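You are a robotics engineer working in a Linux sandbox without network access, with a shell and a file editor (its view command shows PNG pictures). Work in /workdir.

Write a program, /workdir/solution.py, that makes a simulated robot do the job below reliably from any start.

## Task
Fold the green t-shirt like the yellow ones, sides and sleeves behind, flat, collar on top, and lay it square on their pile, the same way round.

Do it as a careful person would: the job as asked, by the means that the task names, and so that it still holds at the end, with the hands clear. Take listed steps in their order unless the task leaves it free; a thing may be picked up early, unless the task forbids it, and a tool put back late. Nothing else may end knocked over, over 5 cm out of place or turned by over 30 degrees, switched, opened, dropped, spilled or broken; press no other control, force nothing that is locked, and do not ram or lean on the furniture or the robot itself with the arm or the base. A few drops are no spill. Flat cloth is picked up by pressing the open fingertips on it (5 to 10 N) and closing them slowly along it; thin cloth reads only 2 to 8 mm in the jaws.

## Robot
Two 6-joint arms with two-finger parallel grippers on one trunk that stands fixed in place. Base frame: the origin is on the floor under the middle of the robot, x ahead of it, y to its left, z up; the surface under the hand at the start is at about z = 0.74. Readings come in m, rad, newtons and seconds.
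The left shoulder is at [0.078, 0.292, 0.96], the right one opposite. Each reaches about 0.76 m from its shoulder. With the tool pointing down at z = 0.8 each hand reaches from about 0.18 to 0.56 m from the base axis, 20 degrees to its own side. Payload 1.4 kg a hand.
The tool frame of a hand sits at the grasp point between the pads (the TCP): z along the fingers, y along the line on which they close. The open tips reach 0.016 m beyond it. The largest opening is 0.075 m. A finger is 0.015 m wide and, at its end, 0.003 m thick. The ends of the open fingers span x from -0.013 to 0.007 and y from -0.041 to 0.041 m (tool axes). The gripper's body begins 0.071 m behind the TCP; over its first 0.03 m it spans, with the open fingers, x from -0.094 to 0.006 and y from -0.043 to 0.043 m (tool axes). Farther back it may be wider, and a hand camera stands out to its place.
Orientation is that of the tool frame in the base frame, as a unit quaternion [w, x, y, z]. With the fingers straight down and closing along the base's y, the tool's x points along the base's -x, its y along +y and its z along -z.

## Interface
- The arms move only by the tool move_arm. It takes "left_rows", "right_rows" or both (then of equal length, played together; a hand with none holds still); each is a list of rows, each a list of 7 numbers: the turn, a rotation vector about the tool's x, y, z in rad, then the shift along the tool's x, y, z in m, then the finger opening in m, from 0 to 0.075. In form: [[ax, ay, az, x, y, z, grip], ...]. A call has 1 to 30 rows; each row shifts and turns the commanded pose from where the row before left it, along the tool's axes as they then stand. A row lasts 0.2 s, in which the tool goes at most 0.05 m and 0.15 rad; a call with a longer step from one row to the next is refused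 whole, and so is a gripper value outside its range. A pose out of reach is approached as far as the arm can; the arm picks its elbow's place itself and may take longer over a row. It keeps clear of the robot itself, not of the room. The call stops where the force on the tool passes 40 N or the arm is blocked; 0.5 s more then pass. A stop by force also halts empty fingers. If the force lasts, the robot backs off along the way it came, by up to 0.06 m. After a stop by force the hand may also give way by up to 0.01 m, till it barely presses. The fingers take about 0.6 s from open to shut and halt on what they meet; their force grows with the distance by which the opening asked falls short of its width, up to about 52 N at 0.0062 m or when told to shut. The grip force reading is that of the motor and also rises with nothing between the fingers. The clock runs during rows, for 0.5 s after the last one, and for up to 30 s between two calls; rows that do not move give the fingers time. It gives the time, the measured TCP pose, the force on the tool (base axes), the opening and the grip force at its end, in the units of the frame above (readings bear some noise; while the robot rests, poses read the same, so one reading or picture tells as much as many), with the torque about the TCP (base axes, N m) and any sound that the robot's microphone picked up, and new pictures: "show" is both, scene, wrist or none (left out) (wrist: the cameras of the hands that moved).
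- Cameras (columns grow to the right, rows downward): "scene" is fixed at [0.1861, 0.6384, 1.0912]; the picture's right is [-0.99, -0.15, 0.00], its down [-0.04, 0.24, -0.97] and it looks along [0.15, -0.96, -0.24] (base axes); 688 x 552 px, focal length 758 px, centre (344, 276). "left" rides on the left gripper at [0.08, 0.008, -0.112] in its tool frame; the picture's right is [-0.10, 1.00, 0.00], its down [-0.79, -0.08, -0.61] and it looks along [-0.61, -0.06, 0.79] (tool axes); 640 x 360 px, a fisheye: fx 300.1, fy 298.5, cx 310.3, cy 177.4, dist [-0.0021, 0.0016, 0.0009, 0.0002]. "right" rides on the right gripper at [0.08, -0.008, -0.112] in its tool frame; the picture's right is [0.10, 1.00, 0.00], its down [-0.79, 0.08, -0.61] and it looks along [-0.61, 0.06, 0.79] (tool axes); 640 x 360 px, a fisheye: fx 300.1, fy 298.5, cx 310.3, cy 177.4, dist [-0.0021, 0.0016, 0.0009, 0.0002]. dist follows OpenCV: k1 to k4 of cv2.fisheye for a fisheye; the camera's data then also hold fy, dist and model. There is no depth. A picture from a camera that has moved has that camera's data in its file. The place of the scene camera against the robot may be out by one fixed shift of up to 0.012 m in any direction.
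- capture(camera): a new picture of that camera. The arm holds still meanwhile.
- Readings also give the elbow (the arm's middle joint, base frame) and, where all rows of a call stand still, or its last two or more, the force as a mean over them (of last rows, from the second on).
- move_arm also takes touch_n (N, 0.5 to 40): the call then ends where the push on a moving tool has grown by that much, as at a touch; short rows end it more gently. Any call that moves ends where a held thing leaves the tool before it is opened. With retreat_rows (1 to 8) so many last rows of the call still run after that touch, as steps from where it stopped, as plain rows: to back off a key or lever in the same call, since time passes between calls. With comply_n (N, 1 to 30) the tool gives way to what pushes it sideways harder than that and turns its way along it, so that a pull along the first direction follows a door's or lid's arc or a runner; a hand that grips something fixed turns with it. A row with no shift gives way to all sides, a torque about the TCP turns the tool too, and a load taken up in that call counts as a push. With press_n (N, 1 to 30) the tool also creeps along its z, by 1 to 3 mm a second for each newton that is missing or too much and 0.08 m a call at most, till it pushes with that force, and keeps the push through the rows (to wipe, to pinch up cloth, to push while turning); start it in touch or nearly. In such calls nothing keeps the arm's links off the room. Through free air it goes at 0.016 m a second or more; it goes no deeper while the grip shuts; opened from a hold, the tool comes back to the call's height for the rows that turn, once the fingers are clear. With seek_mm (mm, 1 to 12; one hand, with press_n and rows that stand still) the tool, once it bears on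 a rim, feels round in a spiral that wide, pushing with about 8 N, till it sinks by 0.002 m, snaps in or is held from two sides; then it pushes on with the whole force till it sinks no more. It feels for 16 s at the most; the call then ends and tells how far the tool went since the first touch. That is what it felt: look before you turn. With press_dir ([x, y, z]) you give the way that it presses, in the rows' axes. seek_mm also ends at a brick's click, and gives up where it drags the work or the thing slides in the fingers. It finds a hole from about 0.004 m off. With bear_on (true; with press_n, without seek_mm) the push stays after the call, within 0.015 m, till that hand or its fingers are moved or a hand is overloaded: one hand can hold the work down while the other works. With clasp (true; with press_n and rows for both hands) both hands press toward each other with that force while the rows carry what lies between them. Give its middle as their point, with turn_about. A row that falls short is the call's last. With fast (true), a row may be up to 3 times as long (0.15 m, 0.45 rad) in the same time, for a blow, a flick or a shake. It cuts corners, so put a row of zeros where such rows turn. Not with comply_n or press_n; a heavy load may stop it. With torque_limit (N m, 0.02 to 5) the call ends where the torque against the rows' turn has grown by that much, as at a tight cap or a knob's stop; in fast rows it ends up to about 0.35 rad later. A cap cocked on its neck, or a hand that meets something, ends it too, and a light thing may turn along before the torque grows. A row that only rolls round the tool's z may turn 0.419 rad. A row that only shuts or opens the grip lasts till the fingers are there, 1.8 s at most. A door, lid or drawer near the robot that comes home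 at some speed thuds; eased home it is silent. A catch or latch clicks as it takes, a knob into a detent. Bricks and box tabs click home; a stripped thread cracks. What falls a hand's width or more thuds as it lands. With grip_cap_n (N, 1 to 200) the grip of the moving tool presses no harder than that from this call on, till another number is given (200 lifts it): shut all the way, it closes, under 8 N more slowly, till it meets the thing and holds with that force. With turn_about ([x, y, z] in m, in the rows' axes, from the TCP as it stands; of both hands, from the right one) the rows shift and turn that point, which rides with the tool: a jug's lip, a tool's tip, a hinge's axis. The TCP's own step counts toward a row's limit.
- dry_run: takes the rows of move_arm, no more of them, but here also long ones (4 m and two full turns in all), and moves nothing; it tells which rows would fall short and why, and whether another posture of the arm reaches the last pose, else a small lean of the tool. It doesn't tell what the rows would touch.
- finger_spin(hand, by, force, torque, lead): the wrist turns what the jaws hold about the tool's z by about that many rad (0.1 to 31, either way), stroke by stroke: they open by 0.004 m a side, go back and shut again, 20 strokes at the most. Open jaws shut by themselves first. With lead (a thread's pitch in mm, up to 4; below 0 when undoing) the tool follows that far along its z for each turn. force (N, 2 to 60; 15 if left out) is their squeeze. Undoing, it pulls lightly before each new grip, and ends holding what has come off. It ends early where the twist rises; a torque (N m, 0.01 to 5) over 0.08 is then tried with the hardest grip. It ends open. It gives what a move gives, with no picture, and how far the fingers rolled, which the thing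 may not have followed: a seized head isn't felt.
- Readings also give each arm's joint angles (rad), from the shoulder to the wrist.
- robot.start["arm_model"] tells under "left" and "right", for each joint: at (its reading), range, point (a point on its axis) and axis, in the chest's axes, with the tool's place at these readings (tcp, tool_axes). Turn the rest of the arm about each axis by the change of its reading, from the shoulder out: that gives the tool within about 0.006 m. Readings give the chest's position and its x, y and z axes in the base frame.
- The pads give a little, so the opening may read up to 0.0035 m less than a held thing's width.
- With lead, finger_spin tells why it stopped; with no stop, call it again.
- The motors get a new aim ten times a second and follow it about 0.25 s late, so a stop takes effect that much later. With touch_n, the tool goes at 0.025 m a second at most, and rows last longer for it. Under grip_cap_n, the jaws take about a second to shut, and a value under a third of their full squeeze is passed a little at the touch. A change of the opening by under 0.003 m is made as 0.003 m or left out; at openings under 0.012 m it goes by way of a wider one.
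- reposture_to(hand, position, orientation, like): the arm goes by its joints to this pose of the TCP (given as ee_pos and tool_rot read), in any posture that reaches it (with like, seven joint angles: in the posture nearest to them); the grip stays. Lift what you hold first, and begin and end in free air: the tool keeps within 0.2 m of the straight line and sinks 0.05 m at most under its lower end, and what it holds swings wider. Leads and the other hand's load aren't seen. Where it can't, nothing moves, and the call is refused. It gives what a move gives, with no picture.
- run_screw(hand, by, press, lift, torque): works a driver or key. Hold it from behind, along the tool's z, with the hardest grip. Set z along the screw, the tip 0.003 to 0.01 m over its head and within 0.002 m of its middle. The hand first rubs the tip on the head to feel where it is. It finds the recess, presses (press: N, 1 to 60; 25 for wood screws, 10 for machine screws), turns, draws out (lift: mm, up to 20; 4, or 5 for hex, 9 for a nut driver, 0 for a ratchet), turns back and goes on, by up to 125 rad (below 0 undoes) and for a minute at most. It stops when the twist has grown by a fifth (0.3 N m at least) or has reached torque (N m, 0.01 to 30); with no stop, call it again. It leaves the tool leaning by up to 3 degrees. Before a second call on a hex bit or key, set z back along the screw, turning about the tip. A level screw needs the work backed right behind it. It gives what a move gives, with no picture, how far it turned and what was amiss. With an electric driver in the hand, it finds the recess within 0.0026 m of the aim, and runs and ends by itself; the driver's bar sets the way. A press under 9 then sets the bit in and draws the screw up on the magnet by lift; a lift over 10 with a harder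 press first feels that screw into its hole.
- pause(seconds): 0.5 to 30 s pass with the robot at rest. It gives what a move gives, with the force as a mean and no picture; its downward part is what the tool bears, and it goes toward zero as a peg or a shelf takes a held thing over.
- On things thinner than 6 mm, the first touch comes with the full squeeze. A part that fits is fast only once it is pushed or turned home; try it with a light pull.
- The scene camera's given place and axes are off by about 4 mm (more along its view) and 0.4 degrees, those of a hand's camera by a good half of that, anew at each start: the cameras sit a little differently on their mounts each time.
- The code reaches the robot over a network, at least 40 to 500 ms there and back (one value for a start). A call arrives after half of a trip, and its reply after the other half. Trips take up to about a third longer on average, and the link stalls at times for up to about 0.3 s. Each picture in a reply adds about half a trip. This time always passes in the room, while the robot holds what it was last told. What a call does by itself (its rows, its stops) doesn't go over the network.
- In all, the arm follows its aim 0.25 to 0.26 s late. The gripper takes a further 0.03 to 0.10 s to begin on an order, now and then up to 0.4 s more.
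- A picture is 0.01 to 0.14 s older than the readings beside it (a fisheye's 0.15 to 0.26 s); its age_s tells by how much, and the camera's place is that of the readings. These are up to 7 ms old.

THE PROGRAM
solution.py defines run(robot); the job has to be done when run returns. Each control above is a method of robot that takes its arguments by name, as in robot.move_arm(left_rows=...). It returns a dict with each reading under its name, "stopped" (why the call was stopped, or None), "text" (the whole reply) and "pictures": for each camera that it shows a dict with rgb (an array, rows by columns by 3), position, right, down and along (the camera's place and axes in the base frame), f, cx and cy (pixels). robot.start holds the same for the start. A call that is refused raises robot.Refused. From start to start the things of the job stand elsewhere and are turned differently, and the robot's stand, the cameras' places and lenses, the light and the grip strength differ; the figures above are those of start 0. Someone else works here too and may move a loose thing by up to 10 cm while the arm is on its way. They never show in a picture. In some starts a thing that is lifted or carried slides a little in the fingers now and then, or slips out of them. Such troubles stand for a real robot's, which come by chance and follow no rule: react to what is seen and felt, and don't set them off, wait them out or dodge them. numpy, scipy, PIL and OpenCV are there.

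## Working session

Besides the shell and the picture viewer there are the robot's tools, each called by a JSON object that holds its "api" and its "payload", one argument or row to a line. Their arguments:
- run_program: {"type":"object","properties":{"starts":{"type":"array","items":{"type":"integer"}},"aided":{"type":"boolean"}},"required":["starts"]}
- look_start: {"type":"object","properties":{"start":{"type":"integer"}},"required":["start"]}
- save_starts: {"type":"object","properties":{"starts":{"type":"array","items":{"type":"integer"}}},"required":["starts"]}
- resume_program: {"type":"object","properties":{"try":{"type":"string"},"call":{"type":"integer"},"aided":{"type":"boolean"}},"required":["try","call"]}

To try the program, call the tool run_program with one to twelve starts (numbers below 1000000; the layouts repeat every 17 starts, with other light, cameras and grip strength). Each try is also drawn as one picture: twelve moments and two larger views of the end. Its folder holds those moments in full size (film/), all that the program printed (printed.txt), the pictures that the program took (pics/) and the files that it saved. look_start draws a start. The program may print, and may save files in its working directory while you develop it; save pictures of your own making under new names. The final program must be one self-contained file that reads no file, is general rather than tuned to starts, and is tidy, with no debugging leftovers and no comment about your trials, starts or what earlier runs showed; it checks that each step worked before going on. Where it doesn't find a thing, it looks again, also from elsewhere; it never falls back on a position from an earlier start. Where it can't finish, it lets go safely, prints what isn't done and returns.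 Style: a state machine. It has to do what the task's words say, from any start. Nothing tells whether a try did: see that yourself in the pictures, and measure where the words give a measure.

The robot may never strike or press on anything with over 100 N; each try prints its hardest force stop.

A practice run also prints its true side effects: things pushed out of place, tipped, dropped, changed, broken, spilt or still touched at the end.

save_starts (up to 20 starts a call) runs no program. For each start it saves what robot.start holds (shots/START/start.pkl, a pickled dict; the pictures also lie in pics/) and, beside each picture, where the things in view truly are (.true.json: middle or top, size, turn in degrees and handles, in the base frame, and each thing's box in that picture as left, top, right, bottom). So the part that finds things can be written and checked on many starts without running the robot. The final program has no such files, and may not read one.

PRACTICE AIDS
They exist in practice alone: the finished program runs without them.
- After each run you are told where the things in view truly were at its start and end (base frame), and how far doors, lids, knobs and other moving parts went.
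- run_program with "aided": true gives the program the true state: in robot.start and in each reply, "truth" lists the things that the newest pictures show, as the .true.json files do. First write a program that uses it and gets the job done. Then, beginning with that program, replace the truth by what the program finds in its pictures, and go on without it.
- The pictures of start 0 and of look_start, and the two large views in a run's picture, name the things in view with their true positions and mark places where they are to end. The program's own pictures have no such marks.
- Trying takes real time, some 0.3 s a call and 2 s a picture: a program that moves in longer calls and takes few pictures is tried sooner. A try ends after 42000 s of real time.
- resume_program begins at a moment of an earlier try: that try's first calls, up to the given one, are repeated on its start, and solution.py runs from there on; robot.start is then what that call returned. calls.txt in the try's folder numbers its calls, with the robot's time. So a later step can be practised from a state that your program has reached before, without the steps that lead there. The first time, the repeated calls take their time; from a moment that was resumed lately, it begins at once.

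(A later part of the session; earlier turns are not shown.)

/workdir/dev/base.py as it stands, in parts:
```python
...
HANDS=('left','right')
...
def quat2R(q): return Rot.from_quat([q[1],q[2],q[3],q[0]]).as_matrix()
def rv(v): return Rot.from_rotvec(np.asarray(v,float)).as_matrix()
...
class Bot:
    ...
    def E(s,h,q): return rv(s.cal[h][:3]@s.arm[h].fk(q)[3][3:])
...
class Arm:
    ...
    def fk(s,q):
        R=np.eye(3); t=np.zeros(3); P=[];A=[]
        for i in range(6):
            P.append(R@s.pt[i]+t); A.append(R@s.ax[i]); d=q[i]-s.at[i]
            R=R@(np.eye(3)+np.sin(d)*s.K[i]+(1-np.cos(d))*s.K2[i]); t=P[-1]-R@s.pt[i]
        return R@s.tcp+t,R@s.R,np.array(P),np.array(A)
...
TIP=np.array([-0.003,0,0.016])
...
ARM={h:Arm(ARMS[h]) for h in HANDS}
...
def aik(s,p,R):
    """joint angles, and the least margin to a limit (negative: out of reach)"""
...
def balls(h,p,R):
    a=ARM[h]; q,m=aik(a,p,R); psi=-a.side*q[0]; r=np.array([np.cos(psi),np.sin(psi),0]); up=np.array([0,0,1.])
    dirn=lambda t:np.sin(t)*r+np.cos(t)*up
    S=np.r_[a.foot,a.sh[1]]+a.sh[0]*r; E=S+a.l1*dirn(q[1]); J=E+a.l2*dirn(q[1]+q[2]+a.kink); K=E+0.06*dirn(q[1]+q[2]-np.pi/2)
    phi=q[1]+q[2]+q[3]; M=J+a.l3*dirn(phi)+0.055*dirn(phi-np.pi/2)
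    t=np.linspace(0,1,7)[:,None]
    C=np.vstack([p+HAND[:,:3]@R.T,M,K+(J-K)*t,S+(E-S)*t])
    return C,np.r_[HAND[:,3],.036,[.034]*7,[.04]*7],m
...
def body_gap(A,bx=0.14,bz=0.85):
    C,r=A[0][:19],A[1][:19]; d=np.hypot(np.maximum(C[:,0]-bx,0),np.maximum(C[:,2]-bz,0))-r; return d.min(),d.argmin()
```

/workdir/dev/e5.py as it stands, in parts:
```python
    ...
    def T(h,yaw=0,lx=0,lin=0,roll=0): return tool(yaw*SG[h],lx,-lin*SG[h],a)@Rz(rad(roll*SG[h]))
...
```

```bash
cd /workdir/dev; python tags.py 4 250 007 5 "half done/left" "half done/right" "pack shut/right" "lift/left" "lift/scene" "lift2/left" "lift2/scene" "turn/left" "lay0/left" "lay1/left" "lay2/left" "end/right"
```

```text
(1776, 750)
```

View /workdir/dev/v.png

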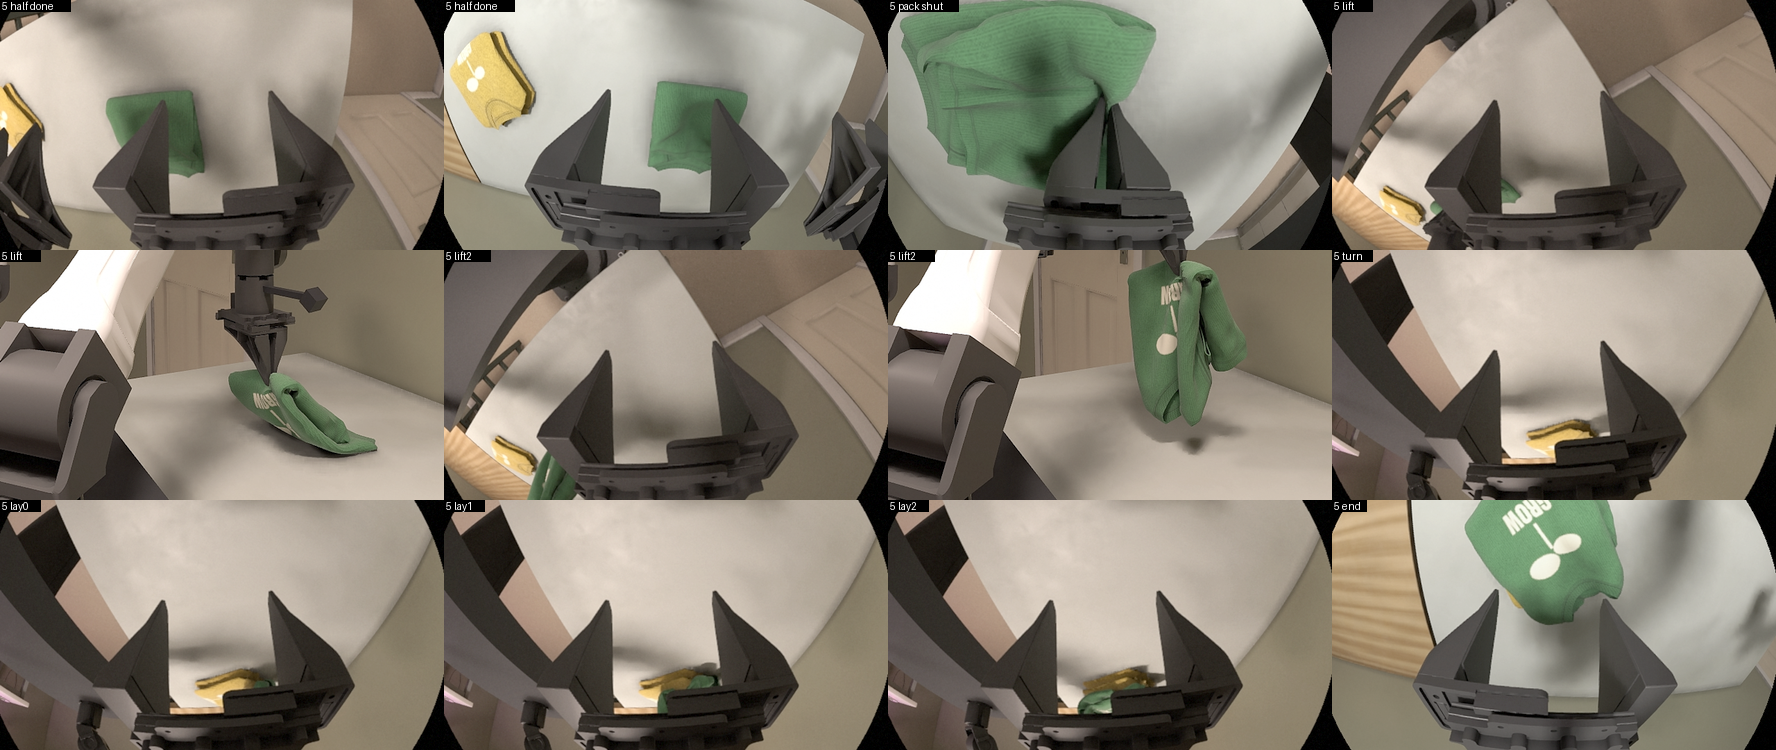

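```bash
cd /workdir/dev; cat > t7.py <<'E'
from base import *
import glob
X={h:[] for h in HANDS}
for r in sorted(glob.glob('/workdir/runs/007_*')):
    L=pickle.load(open(r+'/log.pkl','rb'))
    for d in L[1:]:
        if d.get('stopped') or any('out of reach' in k for k in d): break
        for h in HANDS:
            a=ARM[h]; q=np.array(d[h+'_joint angles'])[Arm.J]; x=d['cal'][h]
            p,R=d['cmd'][h]; P=p-x[3:]; E=rv(x[:3]@a.fk(q)[3][3:]); qc,m=aik(a,P,E.T@R)
            qm,_=aik(a,np.array(d[h+'_ee_pos']),quat2R(d[h+'_tool_rot']))
            p0,R0,Pj,A=a.fk(q); J=np.r_[np.cross(A,p0-Pj).T,A.T]
            tau=J.T@np.r_[d[h+'_wrist_force'],d[h+'_torque']]
            X[h].append(np.r_[qc-qm,tau,q,int(r.split('start')[1]),P-np.array(d[h+'_ee_pos']),d[h+'_wrist_force']])
import pickle; pickle.dump(X,open('/tmp/X.pkl','wb'))
for h in HANDS:
    D=np.array(X[h]); print(h,D.shape)
    for j in range(6):
        A=np.c_[D[:,6+j],np.ones(len(D))]; c=np.linalg.lstsq(A,D[:,j],rcond=None)[0]; e=D[:,j]-A@c
        print(j,'kp',1/c[0],'off',c[1],'sd dq',D[:,j].std(),'res',e.std(),np.median(abs(e)),'tau sd',D[:,6+j].std())
E
python t7.py; grep -h -i -B1 -A3 press /workdir/runs/003_start0/calls.txt | cut -c1-400 | head -20; python - <<'E'
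import pickle
L=pickle.load(open('/workdir/runs/003_start0/log.pkl','rb'))
for d in L:
    print(d['tag'],d['time'],{k:v for k,v in d.items() if not k.startswith(('left_','right_','chest')) and k not in('pictures','truth','cmd','cal','tag','time')})
E
```

```text
left (145, 25)
0 kp -496.1155286438171 off 0.00018067537660590145 sd dq 0.0031138835404452216 res 0.0030197051701575488 0.0016712701341322308 tau sd 0.3770645742722212
1 kp -390.7656044969857 off 0.0027703060082840034 sd dq 0.009366774273537366 res 0.00759798687393481 0.004518266262101927 tau sd 2.140563039877842
2 kp -637.5512196056452 off -0.003061462790486596 sd dq 0.011769379358811631 res 0.01159401193673723 0.006477273574245917 tau sd 1.2904984318276282
3 kp -177.40344047114715 off -0.003847665999177652 sd dq 0.024483246745338052 res 0.02426373317033036 0.017082027304673033 tau sd 0.5803187284811886
4 kp -24.364788892379366 off -0.0007972692056574357 sd dq 0.011654981257399492 res 0.008904417419234355 0.00605224934365213 tau sd 0.18322246489518668
5 kp -20.233972570587625 off 0.0034298464547581385 sd dq 0.01162788170968347 res 0.010805029529856016 0.007331797471605853 tau sd 0.08693304419716663
right (145, 25)
0 kp -470.98084229737196 off 0.0006453817866506622 sd dq 0.0024098404473081405 res 0.002261610896116948 0.0014385820242958512 tau sd 0.39191921243554606
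1 kp -492.75245663145535 off 0.002367573875806589 sd dq 0.008489381630034517 res 0.007759969450142473 0.004567574735220891 tau sd 1.6964197293816432
2 kp -346.93525624959665 off -0.0009364928228479096 sd dq 0.012224951108642858 res 0.011769909758055135 0.006351733412419179 tau sd 1.1463915753315579
3 kp -196.0580843536099 off -0.002604588298712582 sd dq 0.018739519571750674 res 0.018532454397123796 0.012631295949095143 tau sd 0.5446650187093011
4 kp -33.26513920160237 off 0.0011129589358170498 sd dq 0.008837838929676467 res 0.007778298600441541 0.005499237546894903 tau sd 0.13957676557516566
5 kp -18.51456366707942 off 0.002813297708156755 sd dq 0.011869575987399265 res 0.011321263552656415 0.00743973402391648 tau sd 0.06602155735078037
start 0.0 {'stopped': None, 'arm_model': {'left': {'at': [0.38868, 0.3927, 0.0, 1.46014, 1.2816, 1.57673, 0.37943], 'range': [[-2.58309, 3.01942], [-1.53589, 2.05949], [0.0, 0.0], [0.03491, 3.05433], [-1.53589, 1.53589], [0.03491, 3.10669], [-2.05949, 2.05949]], 'point': [[0.06, 0.3, -0.0409], [0.0785, 0.2924, 0.0], [0.0785, 0.2924, 0.0], [0.172, 0.2541, 0.2439], [0.4052, 0.1586, 0.2333], [0.4423, 0.1435, 0.1596], [0.406, 0.1585, 0.124]], 'axis': [[0.0, 0.0, -1.0], [0.3789, 0.9254, 0.0], [0.0, 0.0, 0.0], [0.3789, 0.9254, 0.0], [0.3789, 0.9254, 0.0], [0.9254, -0.3789, 0.0071], [-0.0088, -0.0028, 1.0]], 'slides': [False, False, False, False, False, False, False], 'tcp': [0.3632, 0.1593, -0.0073], 'tool_axes': [[-0.9999, 0.0092, -0.0088], [0.0092, 1.0, 0.0029], [0.0088, 0.0028, -1.0]]}, 'right': {'at': [0.52883, 0.25569, 0.0, 1.64515, 1.23342, 1.56242, 0.51766], 'range': [[-2.58309, 3.01942], [-1.53589, 2.05949], [0.0, 0.0], [0.03491, 3.05433], [-1.53589, 1.53589], [0.03491, 3.10669], [-2.05949, 2.05949]], 'point': [[0.06, -0.3, -0.0409], [0.0773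, -0.2899, 0.0], [0.0773, -0.2899, 0.0], [0.1349, -0.2562, 0.2554], [0.3518, -0.1294, 0.2328], [0.3864, -0.1092, 0.1591], [0.3524, -0.1288, 0.1235]], 'axis': [[0.0, 0.0, 1.0], [-0.5046, 0.8634, 0.0], [0.0, 0.0, 0.0], [-0.5046, 0.8634, 0.0], [-0.5046, 0.8634, 0.0], [-0.8633, -0.5046, -0.0074], [0.0022, 0.0109, -0.9999]], 'slides': [False, False, False, False, False, False, False], 'tcp': [0.3087, -0.1278, -0.0076], 'tool_axes': [[-0.9999, -0.0112, -0.0023], [-0.0112, 0.9999, 0.0109], [0.0022, 0.0109, -0.9999]]}}}
up 1.0 {'stopped': None, 'left hand out of reach, approached as far as the arm can': 'row 2 (row 2: joint 4 at its end (1 is at the shoulder); short by 0.009 m and 0.035 rad)', "left joints allow a turn about the tool's z of": [2.443, -1.745], "right joints allow a turn about the tool's z of": [0.0, 0.0]}
still 2.1 {'stopped': None, "left joints allow a turn about the tool's z of": [2.443, -1.745], "right joints allow a turn about the tool's z of": [0.0, 0.0]}
still 3.0 {'stopped': None, "left joints allow a turn about the tool's z of": [2.443, -1.745], "right joints allow a turn about the tool's z of": [0.0, 0.0]}
up2 4.8 {'stopped': None, "left joints allow a turn about the tool's z of": [2.618, -1.571], "right joints allow a turn about the tool's z of": [2.094, -2.094]}
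over 8.3 {'stopped': None, "left joints allow a turn about the tool's z of": [0.873, -3.316], "right joints allow a turn about the tool's z of": [1.745, -2.443]}
touch 10.8 {'stopped': "stopped in row 9 (right hand): the force on the tool changed by as much as was asked; the commanded pose now lies on the row's line, as far along as the tool got", "right joints allow a turn about the tool's z of": [1.745, -2.443], 'stopped in row 9 (right hand)': "the force on the tool changed by as much as was asked; the commanded pose now lies on the row's line, as far along as the tool got"}
press 12.4 {'stopped': None, "right joints allow a turn about the tool's z of": [1.745, -2.443]}
pinch 20.0 {'stopped': None, "right joints allow a turn about the tool's z of": [1.745, -2.443]}
lift 21.8 {'stopped': None, "right joints allow a turn about the tool's z of": [1.745, -2.443]}
 21.8 {'stopped': None, "right joints allow a turn about the tool's z of": [1.745, -2.443], 'taken': ''}
lift 23.9 {'stopped': None, "right joints allow a turn about the tool's z of": [1.571, -2.443]}
 23.9 {'stopped': None, "right joints allow a turn about the tool's z of": [1.571, -2.443], 'taken': ''}
```

```bash
cd /workdir/dev; grep -h -E "down|press|^shut|^fold|done t|^half t|^lay" ../runs/007_start5/say.txt ../runs/007_start19/say.txt | cut -c1-190 | sed 's/  */ /g' | head -90; cat ../runs/003_start0/printed.txt | cut -c1-220 | tail -22
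```

```text
slide down t=3.6 rt=21 l tip=[0.3089 0.0171 0.7432] dp=[-2.6 2.6 6.2] dr=[ 0.1 0.6 -0.5] F=[0.6, 2.2, 13.1] w=0.0499 gf=0.0
slide down t=3.6 rt=21 r tip=[ 0.3274 -0.2041 0.7402] dp=[-3.4 0.5 3.3] dr=[ 0.1 0.8 -0.3] F=[-0.3, -0.1, 6.1] w=0.0499 gf=0.1
slide press t=4.5 rt=52 l tip=[0.3089 0.0172 0.7434] dp=[-2.6 2.7 5.2] dr=[-0. 0.7 -0.4] F=[2.8, 2.2, 15.7] w=0.0499 gf=0.0
slide press t=4.5 rt=52 r tip=[ 0.3272 -0.2041 0.7397] dp=[-3.6 0.5 4.5] dr=[ 0.1 0.8 -0.3] F=[-0.1, -0.1, 12.6] w=0.0499 gf=0.1
right down t=16.1 rt=198 l tip=[ 0.2729 -0.1621 0.7472] dp=[-4. 1.5 9.7] dr=[ 0.2 1. -0.5] F=[-0.2, 0.2, 11.7] w=0.0257 gf=0.0
right down t=16.1 rt=198 r tip=[ 0.5147 -0.2496 0.7413] dp=[-0.4 -0.3 4.3] dr=[0.3 0.2 0.5] F=[-1.6, 0.9, 1.8] w=0.0261 gf=0.1
right press t=17.0 rt=222 l tip=[ 0.2726 -0.1624 0.7478] dp=[-4.3 1.2 6.6] dr=[ 0.1 1. -0.5] F=[2.1, -2.7, 12.3] w=0.0257 gf=0.1
right press t=17.0 rt=222 r tip=[ 0.5148 -0.2498 0.7399] dp=[-0.3 -0.5 4.6] dr=[0.3 0.2 0.4] F=[-3.0, -0.4, 1.7] w=0.0261 gf=0.1
shut t=23.3 rt=393 l tip=[ 0.2717 -0.1607 0.7478] dp=[-5.1 2.8 6.6] dr=[ 0.4 1.3 -0.3] F=[-2.5, 4.2, 7.4] w=0.002 gf=50.0
shut t=23.3 rt=393 r tip=[ 0.5171 -0.2488 0.7399] dp=[1.9 0.5 4.6] dr=[ 0.2 -0.1 0.4] F=[2.8, -0.4, 6.3] w=0.0016 gf=49.9
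fold t=27.3 rt=545 l tip=[ 0.2791 -0.0598 0.7555] dp=[-1.2 -1.2 1.6] dr=[0.1 0.5 0.6] F=[-0.2, 0.3, 2.9] w=0.002 gf=49.2
fold t=27.3 rt=545 r tip=[0.5227 0.0037 0.7583] dp=[-4.9 -0.7 0.5] dr=[ 0.6 1.5 -0.9] F=[0.2, -0.5, 1.4] w=0.0016 gf=50.1
right done t=33.4 rt=642 l tip=[0.3416 0.1076 0.9458] dp=[ 0.4 -2.2 2. ] dr=[-0.7 -0.4 -0.3] F=[-1.9, 1.2, -0.1] w=0.0749 gf=0.2
right done t=33.4 rt=642 r tip=[ 0.3458 -0.1108 0.9413] dp=[ 4.7 -0.7 -2.5] dr=[-0.2 -0.2 0.7] F=[3.3, 1.3, 0.1] w=0.0749 gf=0.0
left down t=38.9 rt=662 l tip=[0.5337 0.1915 0.7417] dp=[-2.1 -0.1 4.7] dr=[-0.4 0.3 -0.5] F=[0.5, -0.1, 5.4] w=0.0257 gf=0.1
left down t=38.9 rt=662 r tip=[0.2688 0.1196 0.7438] dp=[-1.8 -1.7 6.8] dr=[-0.3 0.7 0.5] F=[1.0, -0.7, 5.7] w=0.0265 gf=0.1
left press t=39.8 rt=683 l tip=[0.5337 0.1913 0.7413] dp=[-2.1 -0.3 5.6] dr=[-0.4 0.3 -0.5] F=[-4.2, 0.4, 6.8] w=0.0257 gf=0.0
left press t=39.8 rt=683 r tip=[0.2691 0.1197 0.7437] dp=[-1.5 -1.6 5.9] dr=[-0.3 0.7 0.5] F=[-3.0, -3.7, 5.0] w=0.0265 gf=0.1
shut t=46.0 rt=837 l tip=[0.5357 0.1888 0.7415] dp=[-0.1 -2.6 5.8] dr=[-0.9 0.3 -0.1] F=[-3.8, 0.2, 6.5] w=0.002 gf=50.3
shut t=46.0 rt=837 r tip=[0.2685 0.1181 0.7438] dp=[-2.1 -3.1 6.1] dr=[-0.4 1. 0.3] F=[0.9, 2.0, 7.4] w=0.0023 gf=8.6
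fold t=49.9 rt=922 l tip=[ 0.5302 -0.0516 0.7762] dp=[0. 0. 0.] dr=[0. 0. 0.] F=[-2.3, 2.8, 0.6] w=0.002 gf=50.3
fold t=49.9 rt=922 r tip=[0.2684 0.0202 0.7631] dp=[0. 0. 0.] dr=[0. 0. 0.] F=[0.6, 0.6, -0.4] w=0.002 gf=8.4
left done t=55.9 rt=979 l tip=[0.345 0.1102 0.9398] dp=[ 3.5 0. -4. ] dr=[ 0.8 -1.4 -1.4] F=[1.7, -1.9, 0.2] w=0.0749 gf=0.1
left done t=55.9 rt=979 r tip=[ 0.3407 -0.1053 0.9435] dp=[-0.4 4.3 -0.3] dr=[ 1.3 -0.3 0.9] F=[-2.2, -1.2, -0.4] w=0.0749 gf=0.0
 STOP half down stopped in row 5 (left hand): the force on the tool passed its limit at 55 N (the readings are from after the stop); the commanded pose is now the measured one []
half down t=62.9 rt=1017 l tip=[0.2617 0.0348 0.7538] dp=[0. 0. 0.] dr=[0. 0. 0.] F=[0.7, 1.3, 5.6] w=0.032 gf=0.1
half down t=62.9 rt=1017 r tip=[ 0.2529 -0.0736 0.7447] dp=[0. 0. 0.] dr=[0. 0. 0.] F=[-0.2, -0.3, -1.4] w=0.0324 gf=0.2
half press t=63.8 rt=1036 l tip=[0.262 0.0344 0.7526] dp=[ 0.3 -0.4 4.7] dr=[-0.4 0. 0. ] F=[-2.2, 10.1, 27.4] w=0.032 gf=0.0
half press t=63.8 rt=1036 r tip=[ 0.2515 -0.0745 0.7427] dp=[-1.3 -0.9 4.1] dr=[-0.3 0.3 -0.2] F=[-3.8, -8.6, 22.2] w=0.032 gf=0.2
shut t=70.1 rt=1164 l tip=[0.2683 0.029 0.7541] dp=[ 6.3 -5.6 6. ] dr=[-1.5 -1.8 -0.1] F=[0.1, 3.1, 12.0] w=0.002 gf=45.5
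shut t=70.1 rt=1164 r tip=[ 0.2554 -0.074 0.7427] dp=[ 2.4 -0.4 4. ] dr=[-0.1 -0.5 -0.3] F=[0.0, -7.3, 18.3] w=0.0074 gf=7.2
half t=79.0 rt=1359 l tip=[0.5469 0.0427 0.7648] dp=[-2.4 7.1 -4.9] dr=[1.7 0.3 0.7] F=[-4.6, 0.8, 0.7] w=0.002 gf=46.3
half t=79.0 rt=1359 r tip=[ 0.5451 -0.0926 0.7739] dp=[-0.6 -3.6 4.1] dr=[-1.1 -0.4 -0.6] F=[-3.4, 0.2, 1.7] w=0.0016 gf=42.5
half done t=86.8 rt=1434 l tip=[0.3386 0.1089 0.9428] dp=[-2.3 -1.4 -1. ] dr=[ 1. 0.4 -0.1] F=[-0.2, 0.9, -0.2] w=0.0749 gf=0.0
half done t=86.8 rt=1434 r tip=[ 0.3422 -0.1084 0.9454] dp=[1.1 1.7 1.6] dr=[-0.2 -0.5 0.4] F=[-2.8, -1.4, -1.0] w=0.0749 gf=0.0
pack down t=92.6 rt=1479 r tip=[ 0.4094 -0.0248 0.7436] dp=[-1.6 -2.7 6.7] dr=[-1.1 0.1 -0.6] F=[-1.0, 0.6, 8.6] w=0.0495 gf=0.1
pack press t=93.5 rt=1504 r tip=[ 0.4094 -0.0248 0.7435] dp=[-1.6 -2.7 6.9] dr=[-1.1 0. -0.4] F=[-1.2, 1.2, 8.5] w=0.0495 gf=0.0
shut t=100.1 rt=1705 r tip=[ 0.4187 -0.0248 0.7438] dp=[ 7.1 -2.7 7.2] dr=[-1.1 -2.2 0. ] F=[2.8, 2.3, 11.5] w=0.0035 gf=50.0
lay t=121.8 rt=2478 r tip=[ 0.3297 -0.4988 0.807 ] dp=[-1.1 -2.3 6.1] dr=[-0.9 1. -0.7] F=[0.4, 0.5, 1.0] w=0.0035 gf=50.3
slide down t=3.6 rt=19 l tip=[0.4441 0.1265 0.741 ] dp=[-1.3 1.8 4. ] dr=[0.2 0.5 0.2] F=[-0.9, 0.3, 4.6] w=0.05 gf=0.0
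slide down t=3.6 rt=19 r tip=[ 0.4681 -0.0938 0.7424] dp=[-2. 0.2 5.4] dr=[ 0.3 0.5 -0.7] F=[2.2, 0.3, 10.0] w=0.05 gf=0.0
slide press t=4.5 rt=55 l tip=[0.4439 0.1263 0.7406] dp=[-1.5 1.6 4.6] dr=[0.2 0.6 0.2] F=[-0.8, 0.5, 5.9] w=0.05 gf=0.2
slide press t=4.5 rt=55 r tip=[ 0.468 -0.0934 0.7425] dp=[-2.1 0.6 5.1] dr=[ 0.3 0.5 -0.6] F=[-2.2, -2.2, 6.5] w=0.05 gf=0.0
right down t=14.9 rt=164 l tip=[ 0.2735 -0.1416 0.745 ] dp=[-2.1 1.5 8. ] dr=[ 0.3 0.8 -0.4] F=[-0.4, 1.7, 9.9] w=0.0264 gf=0.1
right down t=14.9 rt=164 r tip=[ 0.5402 -0.2143 0.742 ] dp=[-2.5 0.4 5. ] dr=[0.3 0.4 0.7] F=[-1.7, -0.1, 4.7] w=0.0256 gf=0.1
right press t=15.8 rt=184 l tip=[ 0.2734 -0.1418 0.7453] dp=[-2.2 1.3 6.3] dr=[ 0.3 0.8 -0.4] F=[1.1, 1.5, 8.4] w=0.0264 gf=0.0
right press t=15.8 rt=184 r tip=[ 0.5403 -0.2143 0.7415] dp=[-2.4 0.4 5.5] dr=[0.3 0.4 0.7] F=[-5.7, -1.2, 5.4] w=0.0255 gf=0.1
shut t=22.3 rt=353 l tip=[ 0.2719 -0.1408 0.7454] dp=[-3.7 2.2 6.4] dr=[ 0.4 0.9 -0.5] F=[-0.8, 1.0, 8.9] w=0.0044 gf=14.3
shut t=22.3 rt=353 r tip=[ 0.5418 -0.2128 0.7415] dp=[-0.9 1.8 5.6] dr=[0.8 0.2 0.4] F=[-3.6, -1.4, 7.1] w=0.0018 gf=53.6
fold t=26.2 rt=536 l tip=[ 0.271 -0.045 0.7643] dp=[0. 0. 0.] dr=[0. 0. 0.] F=[0.5, 0.1, 0.3] w=0.0042 gf=13.0
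fold t=26.2 rt=536 r tip=[0.5307 0.0296 0.7787] dp=[0. 0. 0.] dr=[0. 0. 0.] F=[-0.9, -0.3, 0.9] w=0.0015 gf=53.7
right done t=32.6 rt=627 l tip=[0.3424 0.1087 0.9425] dp=[ 1.2 -0.8 -1.2] dr=[-1.8 -0.7 -1. ] F=[-1.9, 0.7, -0.2] w=0.0749 gf=0.1
right done t=32.6 rt=627 r tip=[ 0.3513 -0.1122 0.9363] dp=[ 9.8 -2. -7.5] dr=[-1. -1.4 1.7] F=[1.0, 0.9, -0.1] w=0.075 gf=0.1
left down t=38.2 rt=655 l tip=[0.5215 0.2188 0.7402] dp=[ 2.2 -6. 3.2] dr=[-1.2 -0. -1.5] F=[-3.2, 1.3, 5.4] w=0.0262 gf=0.1
left down t=38.2 rt=655 r tip=[0.262 0.1295 0.7446] dp=[ 0.9 -7.4 7.6] dr=[-0.3 -0. 1.7] F=[0.8, -2.2, 18.0] w=0.0259 gf=0.0
left press t=39.1 rt=677 l tip=[0.5215 0.2185 0.7394] dp=[ 2.2 -6.3 5.2] dr=[-1.2 0.1 -1.5] F=[-1.3, 0.2, 7.5] w=0.0262 gf=0.1
left press t=39.1 rt=677 r tip=[0.2621 0.1295 0.7448] dp=[ 1. -7.4 6.2] dr=[-0.3 -0. 1.7] F=[0.6, 0.1, 17.4] w=0.0259 gf=0.1
shut t=45.2 rt=842 l tip=[0.5243 0.2144 0.7397] dp=[ 4.9 -10.1 5.5] dr=[-2.3 -0.3 -1.1] F=[-2.9, 0.8, 9.7] w=0.0043 gf=14.9
shut t=45.2 rt=842 r tip=[0.261 0.1285 0.745 ] dp=[-0. -8.3 6.4] dr=[-0.6 0.4 1.6] F=[-1.5, -2.3, 16.1] w=0.003 gf=8.5
fold t=49.3 rt=942 l tip=[ 0.5289 -0.0324 0.7619] dp=[-5.4 -3.7 4.1] dr=[-1.2 0.9 0.1] F=[-0.7, 0.2, 0.7] w=0.0042 gf=15.0
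fold t=49.3 rt=942 r tip=[0.2714 0.0256 0.7487] dp=[ 5.9 -6.2 -5.1] dr=[-1.3 -0.7 0.6] F=[0.6, -0.1, 1.2] w=0.0024 gf=5.5
left done t=55.5 rt=1003 l tip=[0.3443 0.1121 0.9424] dp=[ 3. 2.3 -1.3] dr=[-0.8 -0.9 -0.4] F=[2.6, -0.6, -0.6] w=0.0748 gf=0.0
left done t=55.5 rt=1003 r tip=[ 0.3484 -0.1116 0.9406] dp=[ 6.9 -1.7 -3.2] dr=[ 0.2 -1.7 1.9] F=[-2.4, -2.0, -0.2] w=0.0748 gf=0.1
 STOP half down stopped in row 5 (right hand): the force on the tool passed its limit at 49 N (the readings are from after the stop); the commanded pose is now the measured one []
half down t=62.7 rt=1047 l tip=[0.2639 0.0512 0.7536] dp=[0. 0. 0.] dr=[0. 0. 0.] F=[0.3, -0.7, 0.5] w=0.0322 gf=0.2
half down t=62.7 rt=1047 r tip=[ 0.2542 -0.073 0.748 ] dp=[0. 0. 0.] dr=[0. 0. 0.] F=[0.2, -3.2, 2.0] w=0.0317 gf=0.0
half press t=63.6 rt=1065 l tip=[0.2651 0.0489 0.7523] dp=[ 1.2 -2.2 4.5] dr=[-0.7 -0.3 -0.4] F=[-1.5, 2.8, 7.7] w=0.0322 gf=0.1
half press t=63.6 rt=1065 r tip=[ 0.2522 -0.0745 0.7472] dp=[-1.9 -1.6 5.2] dr=[0.3 0.2 0.1] F=[-2.5, -10.9, 23.3] w=0.0314 gf=0.0
shut t=65.5 rt=1106 l tip=[0.2672 0.0468 0.7534] dp=[0. 0. 0.] dr=[0. 0. 0.] F=[-0.6, 0.2, 2.0] w=0.0142 gf=0.3
shut t=65.5 rt=1106 r tip=[ 0.2575 -0.0736 0.7477] dp=[0. 0. 0.] dr=[0. 0. 0.] F=[-0.4, -3.4, 5.6] w=0.0145 gf=2.2
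half t=74.2 rt=1293 l tip=[0.5478 0.0681 0.7713] dp=[ 1.5 -0. 1.3] dr=[ 0.3 -0.1 0.3] F=[-3.9, 0.0, 0.0] w=0.0025 gf=54.1
half t=74.2 rt=1293 r tip=[ 0.5527 -0.0566 0.7719] dp=[ 1.3 -0.7 2. ] dr=[-0.4 -0.6 -0.5] F=[-4.0, -0.5, 0.3] w=0.0015 gf=54.3
half done t=82.7 rt=1391 l tip=[0.3424 0.1102 0.9437] dp=[ 1.4 0.3 -0. ] dr=[-0.5 0.1 -0.4] F=[-2.4, 1.8, 0.0] w=0.0745 gf=0.1
half done t=82.7 rt=1391 r tip=[ 0.3402 -0.1097 0.943 ] dp=[-0.9 0.2 -0.7] dr=[0.4 0. 0.7] F=[-2.9, -0.7, -1.4] w=0.0745 gf=0.1
pack down t=89.4 rt=1445 r tip=[0.4232 0.0047 0.7459] dp=[-3.8 -2.3 9. ] dr=[-0.8 -0. -0.5] F=[-2.5, 0.5, 11.4] w=0.0394 gf=0.2
pack press t=90.3 rt=1468 r tip=[0.4236 0.0047 0.7462] dp=[-3.4 -2.3 7.3] dr=[-0.8 -0. -0.5] F=[-2.6, 0.9, 11.4] w=0.0393 gf=0.1
shut t=97.2 rt=1693 r tip=[0.4302 0.0058 0.7456] dp=[ 2.8 -1.3 6.7] dr=[-0.6 -1.4 -0.1] F=[-0.9, -2.1, 9.8] w=0.006 gf=21.7
lay t=118.6 rt=2385 r tip=[ 0.2743 -0.4685 0.8018] dp=[-3.3 0.5 0.9] dr=[ 0.3 0.7 -0.5] F=[-0.1, -0.7, 0.7] w=0.0043 gf=54.2
left_torque: [0.03, 0.0, -0.01]
left_gripper_width: 0.075
left_grasp_force: 0.0
left_joint angles: [0.51, 0.372, 0.0, 1.981, 0.534, 1.716, -1.079]
left_elbow: [0.1609, 0.2429, 1.2059]
right_ee_pos: [0.5325, -0.1431, 0.7579]
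right_tool_rot: [0.124, -0.006, 0.992, 0.005]
right_wrist_force: [-4.5, -0.3, 7.0]
right_mean force: [-1.82, -0.15, 4.89]
right_torque: [-0.08, 0.0, -0.03]
right_gripper_width: 0.04
right_grasp_force: 0.0
right_joint angles: [0.318, 1.033, 0.0, 1.155, 0.712, 1.637, 0.297]
right_elbow: [0.2951, -0.2232, 1.0951]
right joints allow a turn about the tool's z of: [1.745, -2.443]
chest position: [-0.0, 0.0001, 0.9599]
chest axes: [[1.0, 0.0, 0.0002], [0.0, 1.0, 0.0], [-0.0002, 0.0, 1.0]]
pinch t=20.0 rt=215 r p=[ 0.5346 -0.1425  0.7584] dp=[ 2.3  0.1 -1.4] dr=[ 0.2  0.  -0.1] F=[1.2, 0.9, 8.8] w=0.0032 gf=19.1
lift t=21.8 rt=236 r p=[ 0.4792 -0.1691  0.8124] dp=[-0.8  0.9 -7.6] dr=[-0.   0.5 -0.6] F=[2.9, 1.0, -0.7] w=0.0032 gf=19.3
taken ['stopped', 'text', 'taken', 'truth', 'pictures']
lift t=23.9 rt=261 r p=[ 0.4818 -0.0998  0.8649] dp=[ 1.8  0.2 -5.1] dr=[ 0.5 -0.2  0.6] F=[-3.6, -1.7, -0.1] w=0.0032 gf=19.2
[{'name': 'green t-shirt', 'centre': [0.392, -0.012, 0.756], 'corners': [[0.196, 0.132, 0.742], [0.199, -0.17, 0.742], [0.547, -0.097, 0.758], [0.508, 0.202, 0.743]], 'top_z': 0.859, 'own_corners': [[0.199, -0.17, 0.742]
```

```bash
cd /workdir/dev; cat > t8.py <<'E'
from base import *
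import glob
for r in sorted(glob.glob('/workdir/runs/007_*')):
    L=pickle.load(open(r+'/log.pkl','rb'))
    for d in L[1:]:
        if d['tag'] not in('half down','half press'): continue
        s=r.split('start')[1]+' '+d['tag']+' '+str(d.get('stopped'))[10:32]+str(d.get('stopped'))[68:80]
        for h in HANDS:
            a=ARM[h]; q=np.array(d[h+'_joint angles'])[Arm.J]; x=d['cal'][h]
            E=rv(x[:3]@a.fk(q)[3][3:]); p=np.array(d[h+'_ee_pos'])+x[3:]; R=E@quat2R(d[h+'_tool_rot'])
            B=balls(h,p,R); low=B[0][1:,2]-B[1][1:]
            s+=f" | {h[0]} z={(p+R@TIP)[2]:.4f} cz={x[5]*1000:.1f} Fz={d[h+'_wrist_force'][2]} lean={np.degrees(np.arccos(-R[2,2])):.0f} Ryz={R[2,1]:.2f} body={body_gap(B)[0]:.3f},{body_gap(B)[1]}"
        print(s)
E
python t8.py; python tags.py 4 250 007 5,19,0,37 "half shut/left" "half shut/right"
```

```text
0 half down  | l z=0.7460 cz=-4.6 Fz=12.6 lean=35 Ryz=0.00 body=0.063,5 | r z=0.7463 cz=-3.0 Fz=10.7 lean=39 Ryz=-0.02 body=0.070,5
0 half press  | l z=0.7460 cz=-4.6 Fz=14.3 lean=36 Ryz=0.01 body=0.063,5 | r z=0.7462 cz=-3.0 Fz=12.8 lean=39 Ryz=-0.03 body=0.071,5
1 half down  | l z=0.7505 cz=0.4 Fz=16.1 lean=36 Ryz=0.02 body=0.059,5 | r z=0.7456 cz=0.1 Fz=9.9 lean=38 Ryz=-0.02 body=0.078,5
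1 half press  | l z=0.7513 cz=0.4 Fz=5.0 lean=37 Ryz=0.02 body=0.059,5 | r z=0.7452 cz=0.1 Fz=12.5 lean=39 Ryz=-0.03 body=0.079,5
19 half down  row 5 (right hand): tt at 49 N (t | l z=0.7536 cz=-0.5 Fz=0.5 lean=48 Ryz=0.01 body=0.077,5 | r z=0.7480 cz=0.4 Fz=2.0 lean=45 Ryz=0.01 body=0.072,5
19 half press  | l z=0.7523 cz=-0.5 Fz=7.7 lean=48 Ryz=0.01 body=0.078,5 | r z=0.7472 cz=0.4 Fz=23.3 lean=46 Ryz=0.02 body=0.071,5
21 half down  | l z=0.7558 cz=2.9 Fz=20.9 lean=51 Ryz=0.08 body=0.103,5 | r z=0.7395 cz=-4.1 Fz=1.4 lean=45 Ryz=0.00 body=0.059,5
21 half press  | l z=0.7571 cz=2.9 Fz=8.0 lean=51 Ryz=0.08 body=0.103,5 | r z=0.7362 cz=-4.1 Fz=6.6 lean=47 Ryz=-0.02 body=0.062,5
30 half down  | l z=0.7454 cz=-1.3 Fz=5.0 lean=46 Ryz=0.00 body=0.073,5 | r z=0.7505 cz=-1.9 Fz=11.9 lean=48 Ryz=-0.01 body=0.077,5
30 half press  | l z=0.7445 cz=-1.3 Fz=7.4 lean=47 Ryz=0.02 body=0.075,5 | r z=0.7508 cz=-1.9 Fz=9.8 lean=48 Ryz=-0.01 body=0.077,5
31 half down  row 5 (left hand): th at 49 N (th | l z=0.7555 cz=2.0 Fz=4.3 lean=45 Ryz=-0.02 body=0.064,5 | r z=0.7647 cz=1.1 Fz=-0.7 lean=49 Ryz=-0.00 body=0.056,5
31 half press  | l z=0.7544 cz=2.0 Fz=22.9 lean=46 Ryz=-0.02 body=0.064,5 | r z=0.7632 cz=1.1 Fz=10.1 lean=50 Ryz=-0.01 body=0.056,5
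40 half down  | l z=0.7530 cz=-0.9 Fz=17.1 lean=38 Ryz=0.02 body=0.068,5 | r z=0.7474 cz=0.8 Fz=3.1 lean=35 Ryz=0.02 body=0.067,5
40 half press  | l z=0.7545 cz=-0.9 Fz=2.8 lean=38 Ryz=0.03 body=0.069,5 | r z=0.7476 cz=0.8 Fz=1.8 lean=35 Ryz=0.01 body=0.068,5
41 half down  | l z=0.7497 cz=2.0 Fz=14.4 lean=37 Ryz=0.02 body=0.050,5 | r z=0.7486 cz=-3.1 Fz=17.3 lean=39 Ryz=-0.01 body=0.071,5
41 half press  | l z=0.7502 cz=2.0 Fz=11.6 lean=37 Ryz=0.02 body=0.050,5 | r z=0.7490 cz=-3.1 Fz=12.7 lean=39 Ryz=-0.01 body=0.073,5
43 half down  | l z=0.7483 cz=1.3 Fz=18.6 lean=37 Ryz=-0.01 body=0.116,5 | r z=0.7567 cz=-1.3 Fz=21.0 lean=40 Ryz=-0.03 body=0.102,5
43 half press  | l z=0.7484 cz=1.3 Fz=16.7 lean=38 Ryz=-0.01 body=0.116,5 | r z=0.7592 cz=-1.3 Fz=4.4 lean=40 Ryz=-0.04 body=0.103,5
5 half down  row 5 (left hand): th at 55 N (th | l z=0.7538 cz=-0.2 Fz=5.6 lean=39 Ryz=0.04 body=0.075,5 | r z=0.7447 cz=-1.0 Fz=-1.4 lean=36 Ryz=0.02 body=0.069,5
5 half press  | l z=0.7526 cz=-0.2 Fz=27.4 lean=40 Ryz=0.04 body=0.075,5 | r z=0.7427 cz=-1.0 Fz=22.2 lean=36 Ryz=0.03 body=0.068,5
50 half down  | l z=0.7470 cz=0.3 Fz=10.0 lean=35 Ryz=-0.02 body=0.079,5 | r z=0.7530 cz=-1.8 Fz=18.9 lean=40 Ryz=-0.03 body=0.082,5
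50 half press  | l z=0.7470 cz=0.3 Fz=11.2 lean=36 Ryz=-0.02 body=0.079,5 | r z=0.7545 cz=-1.8 Fz=2.6 lean=40 Ryz=-0.04 body=0.083,5
(1776, 500)
```

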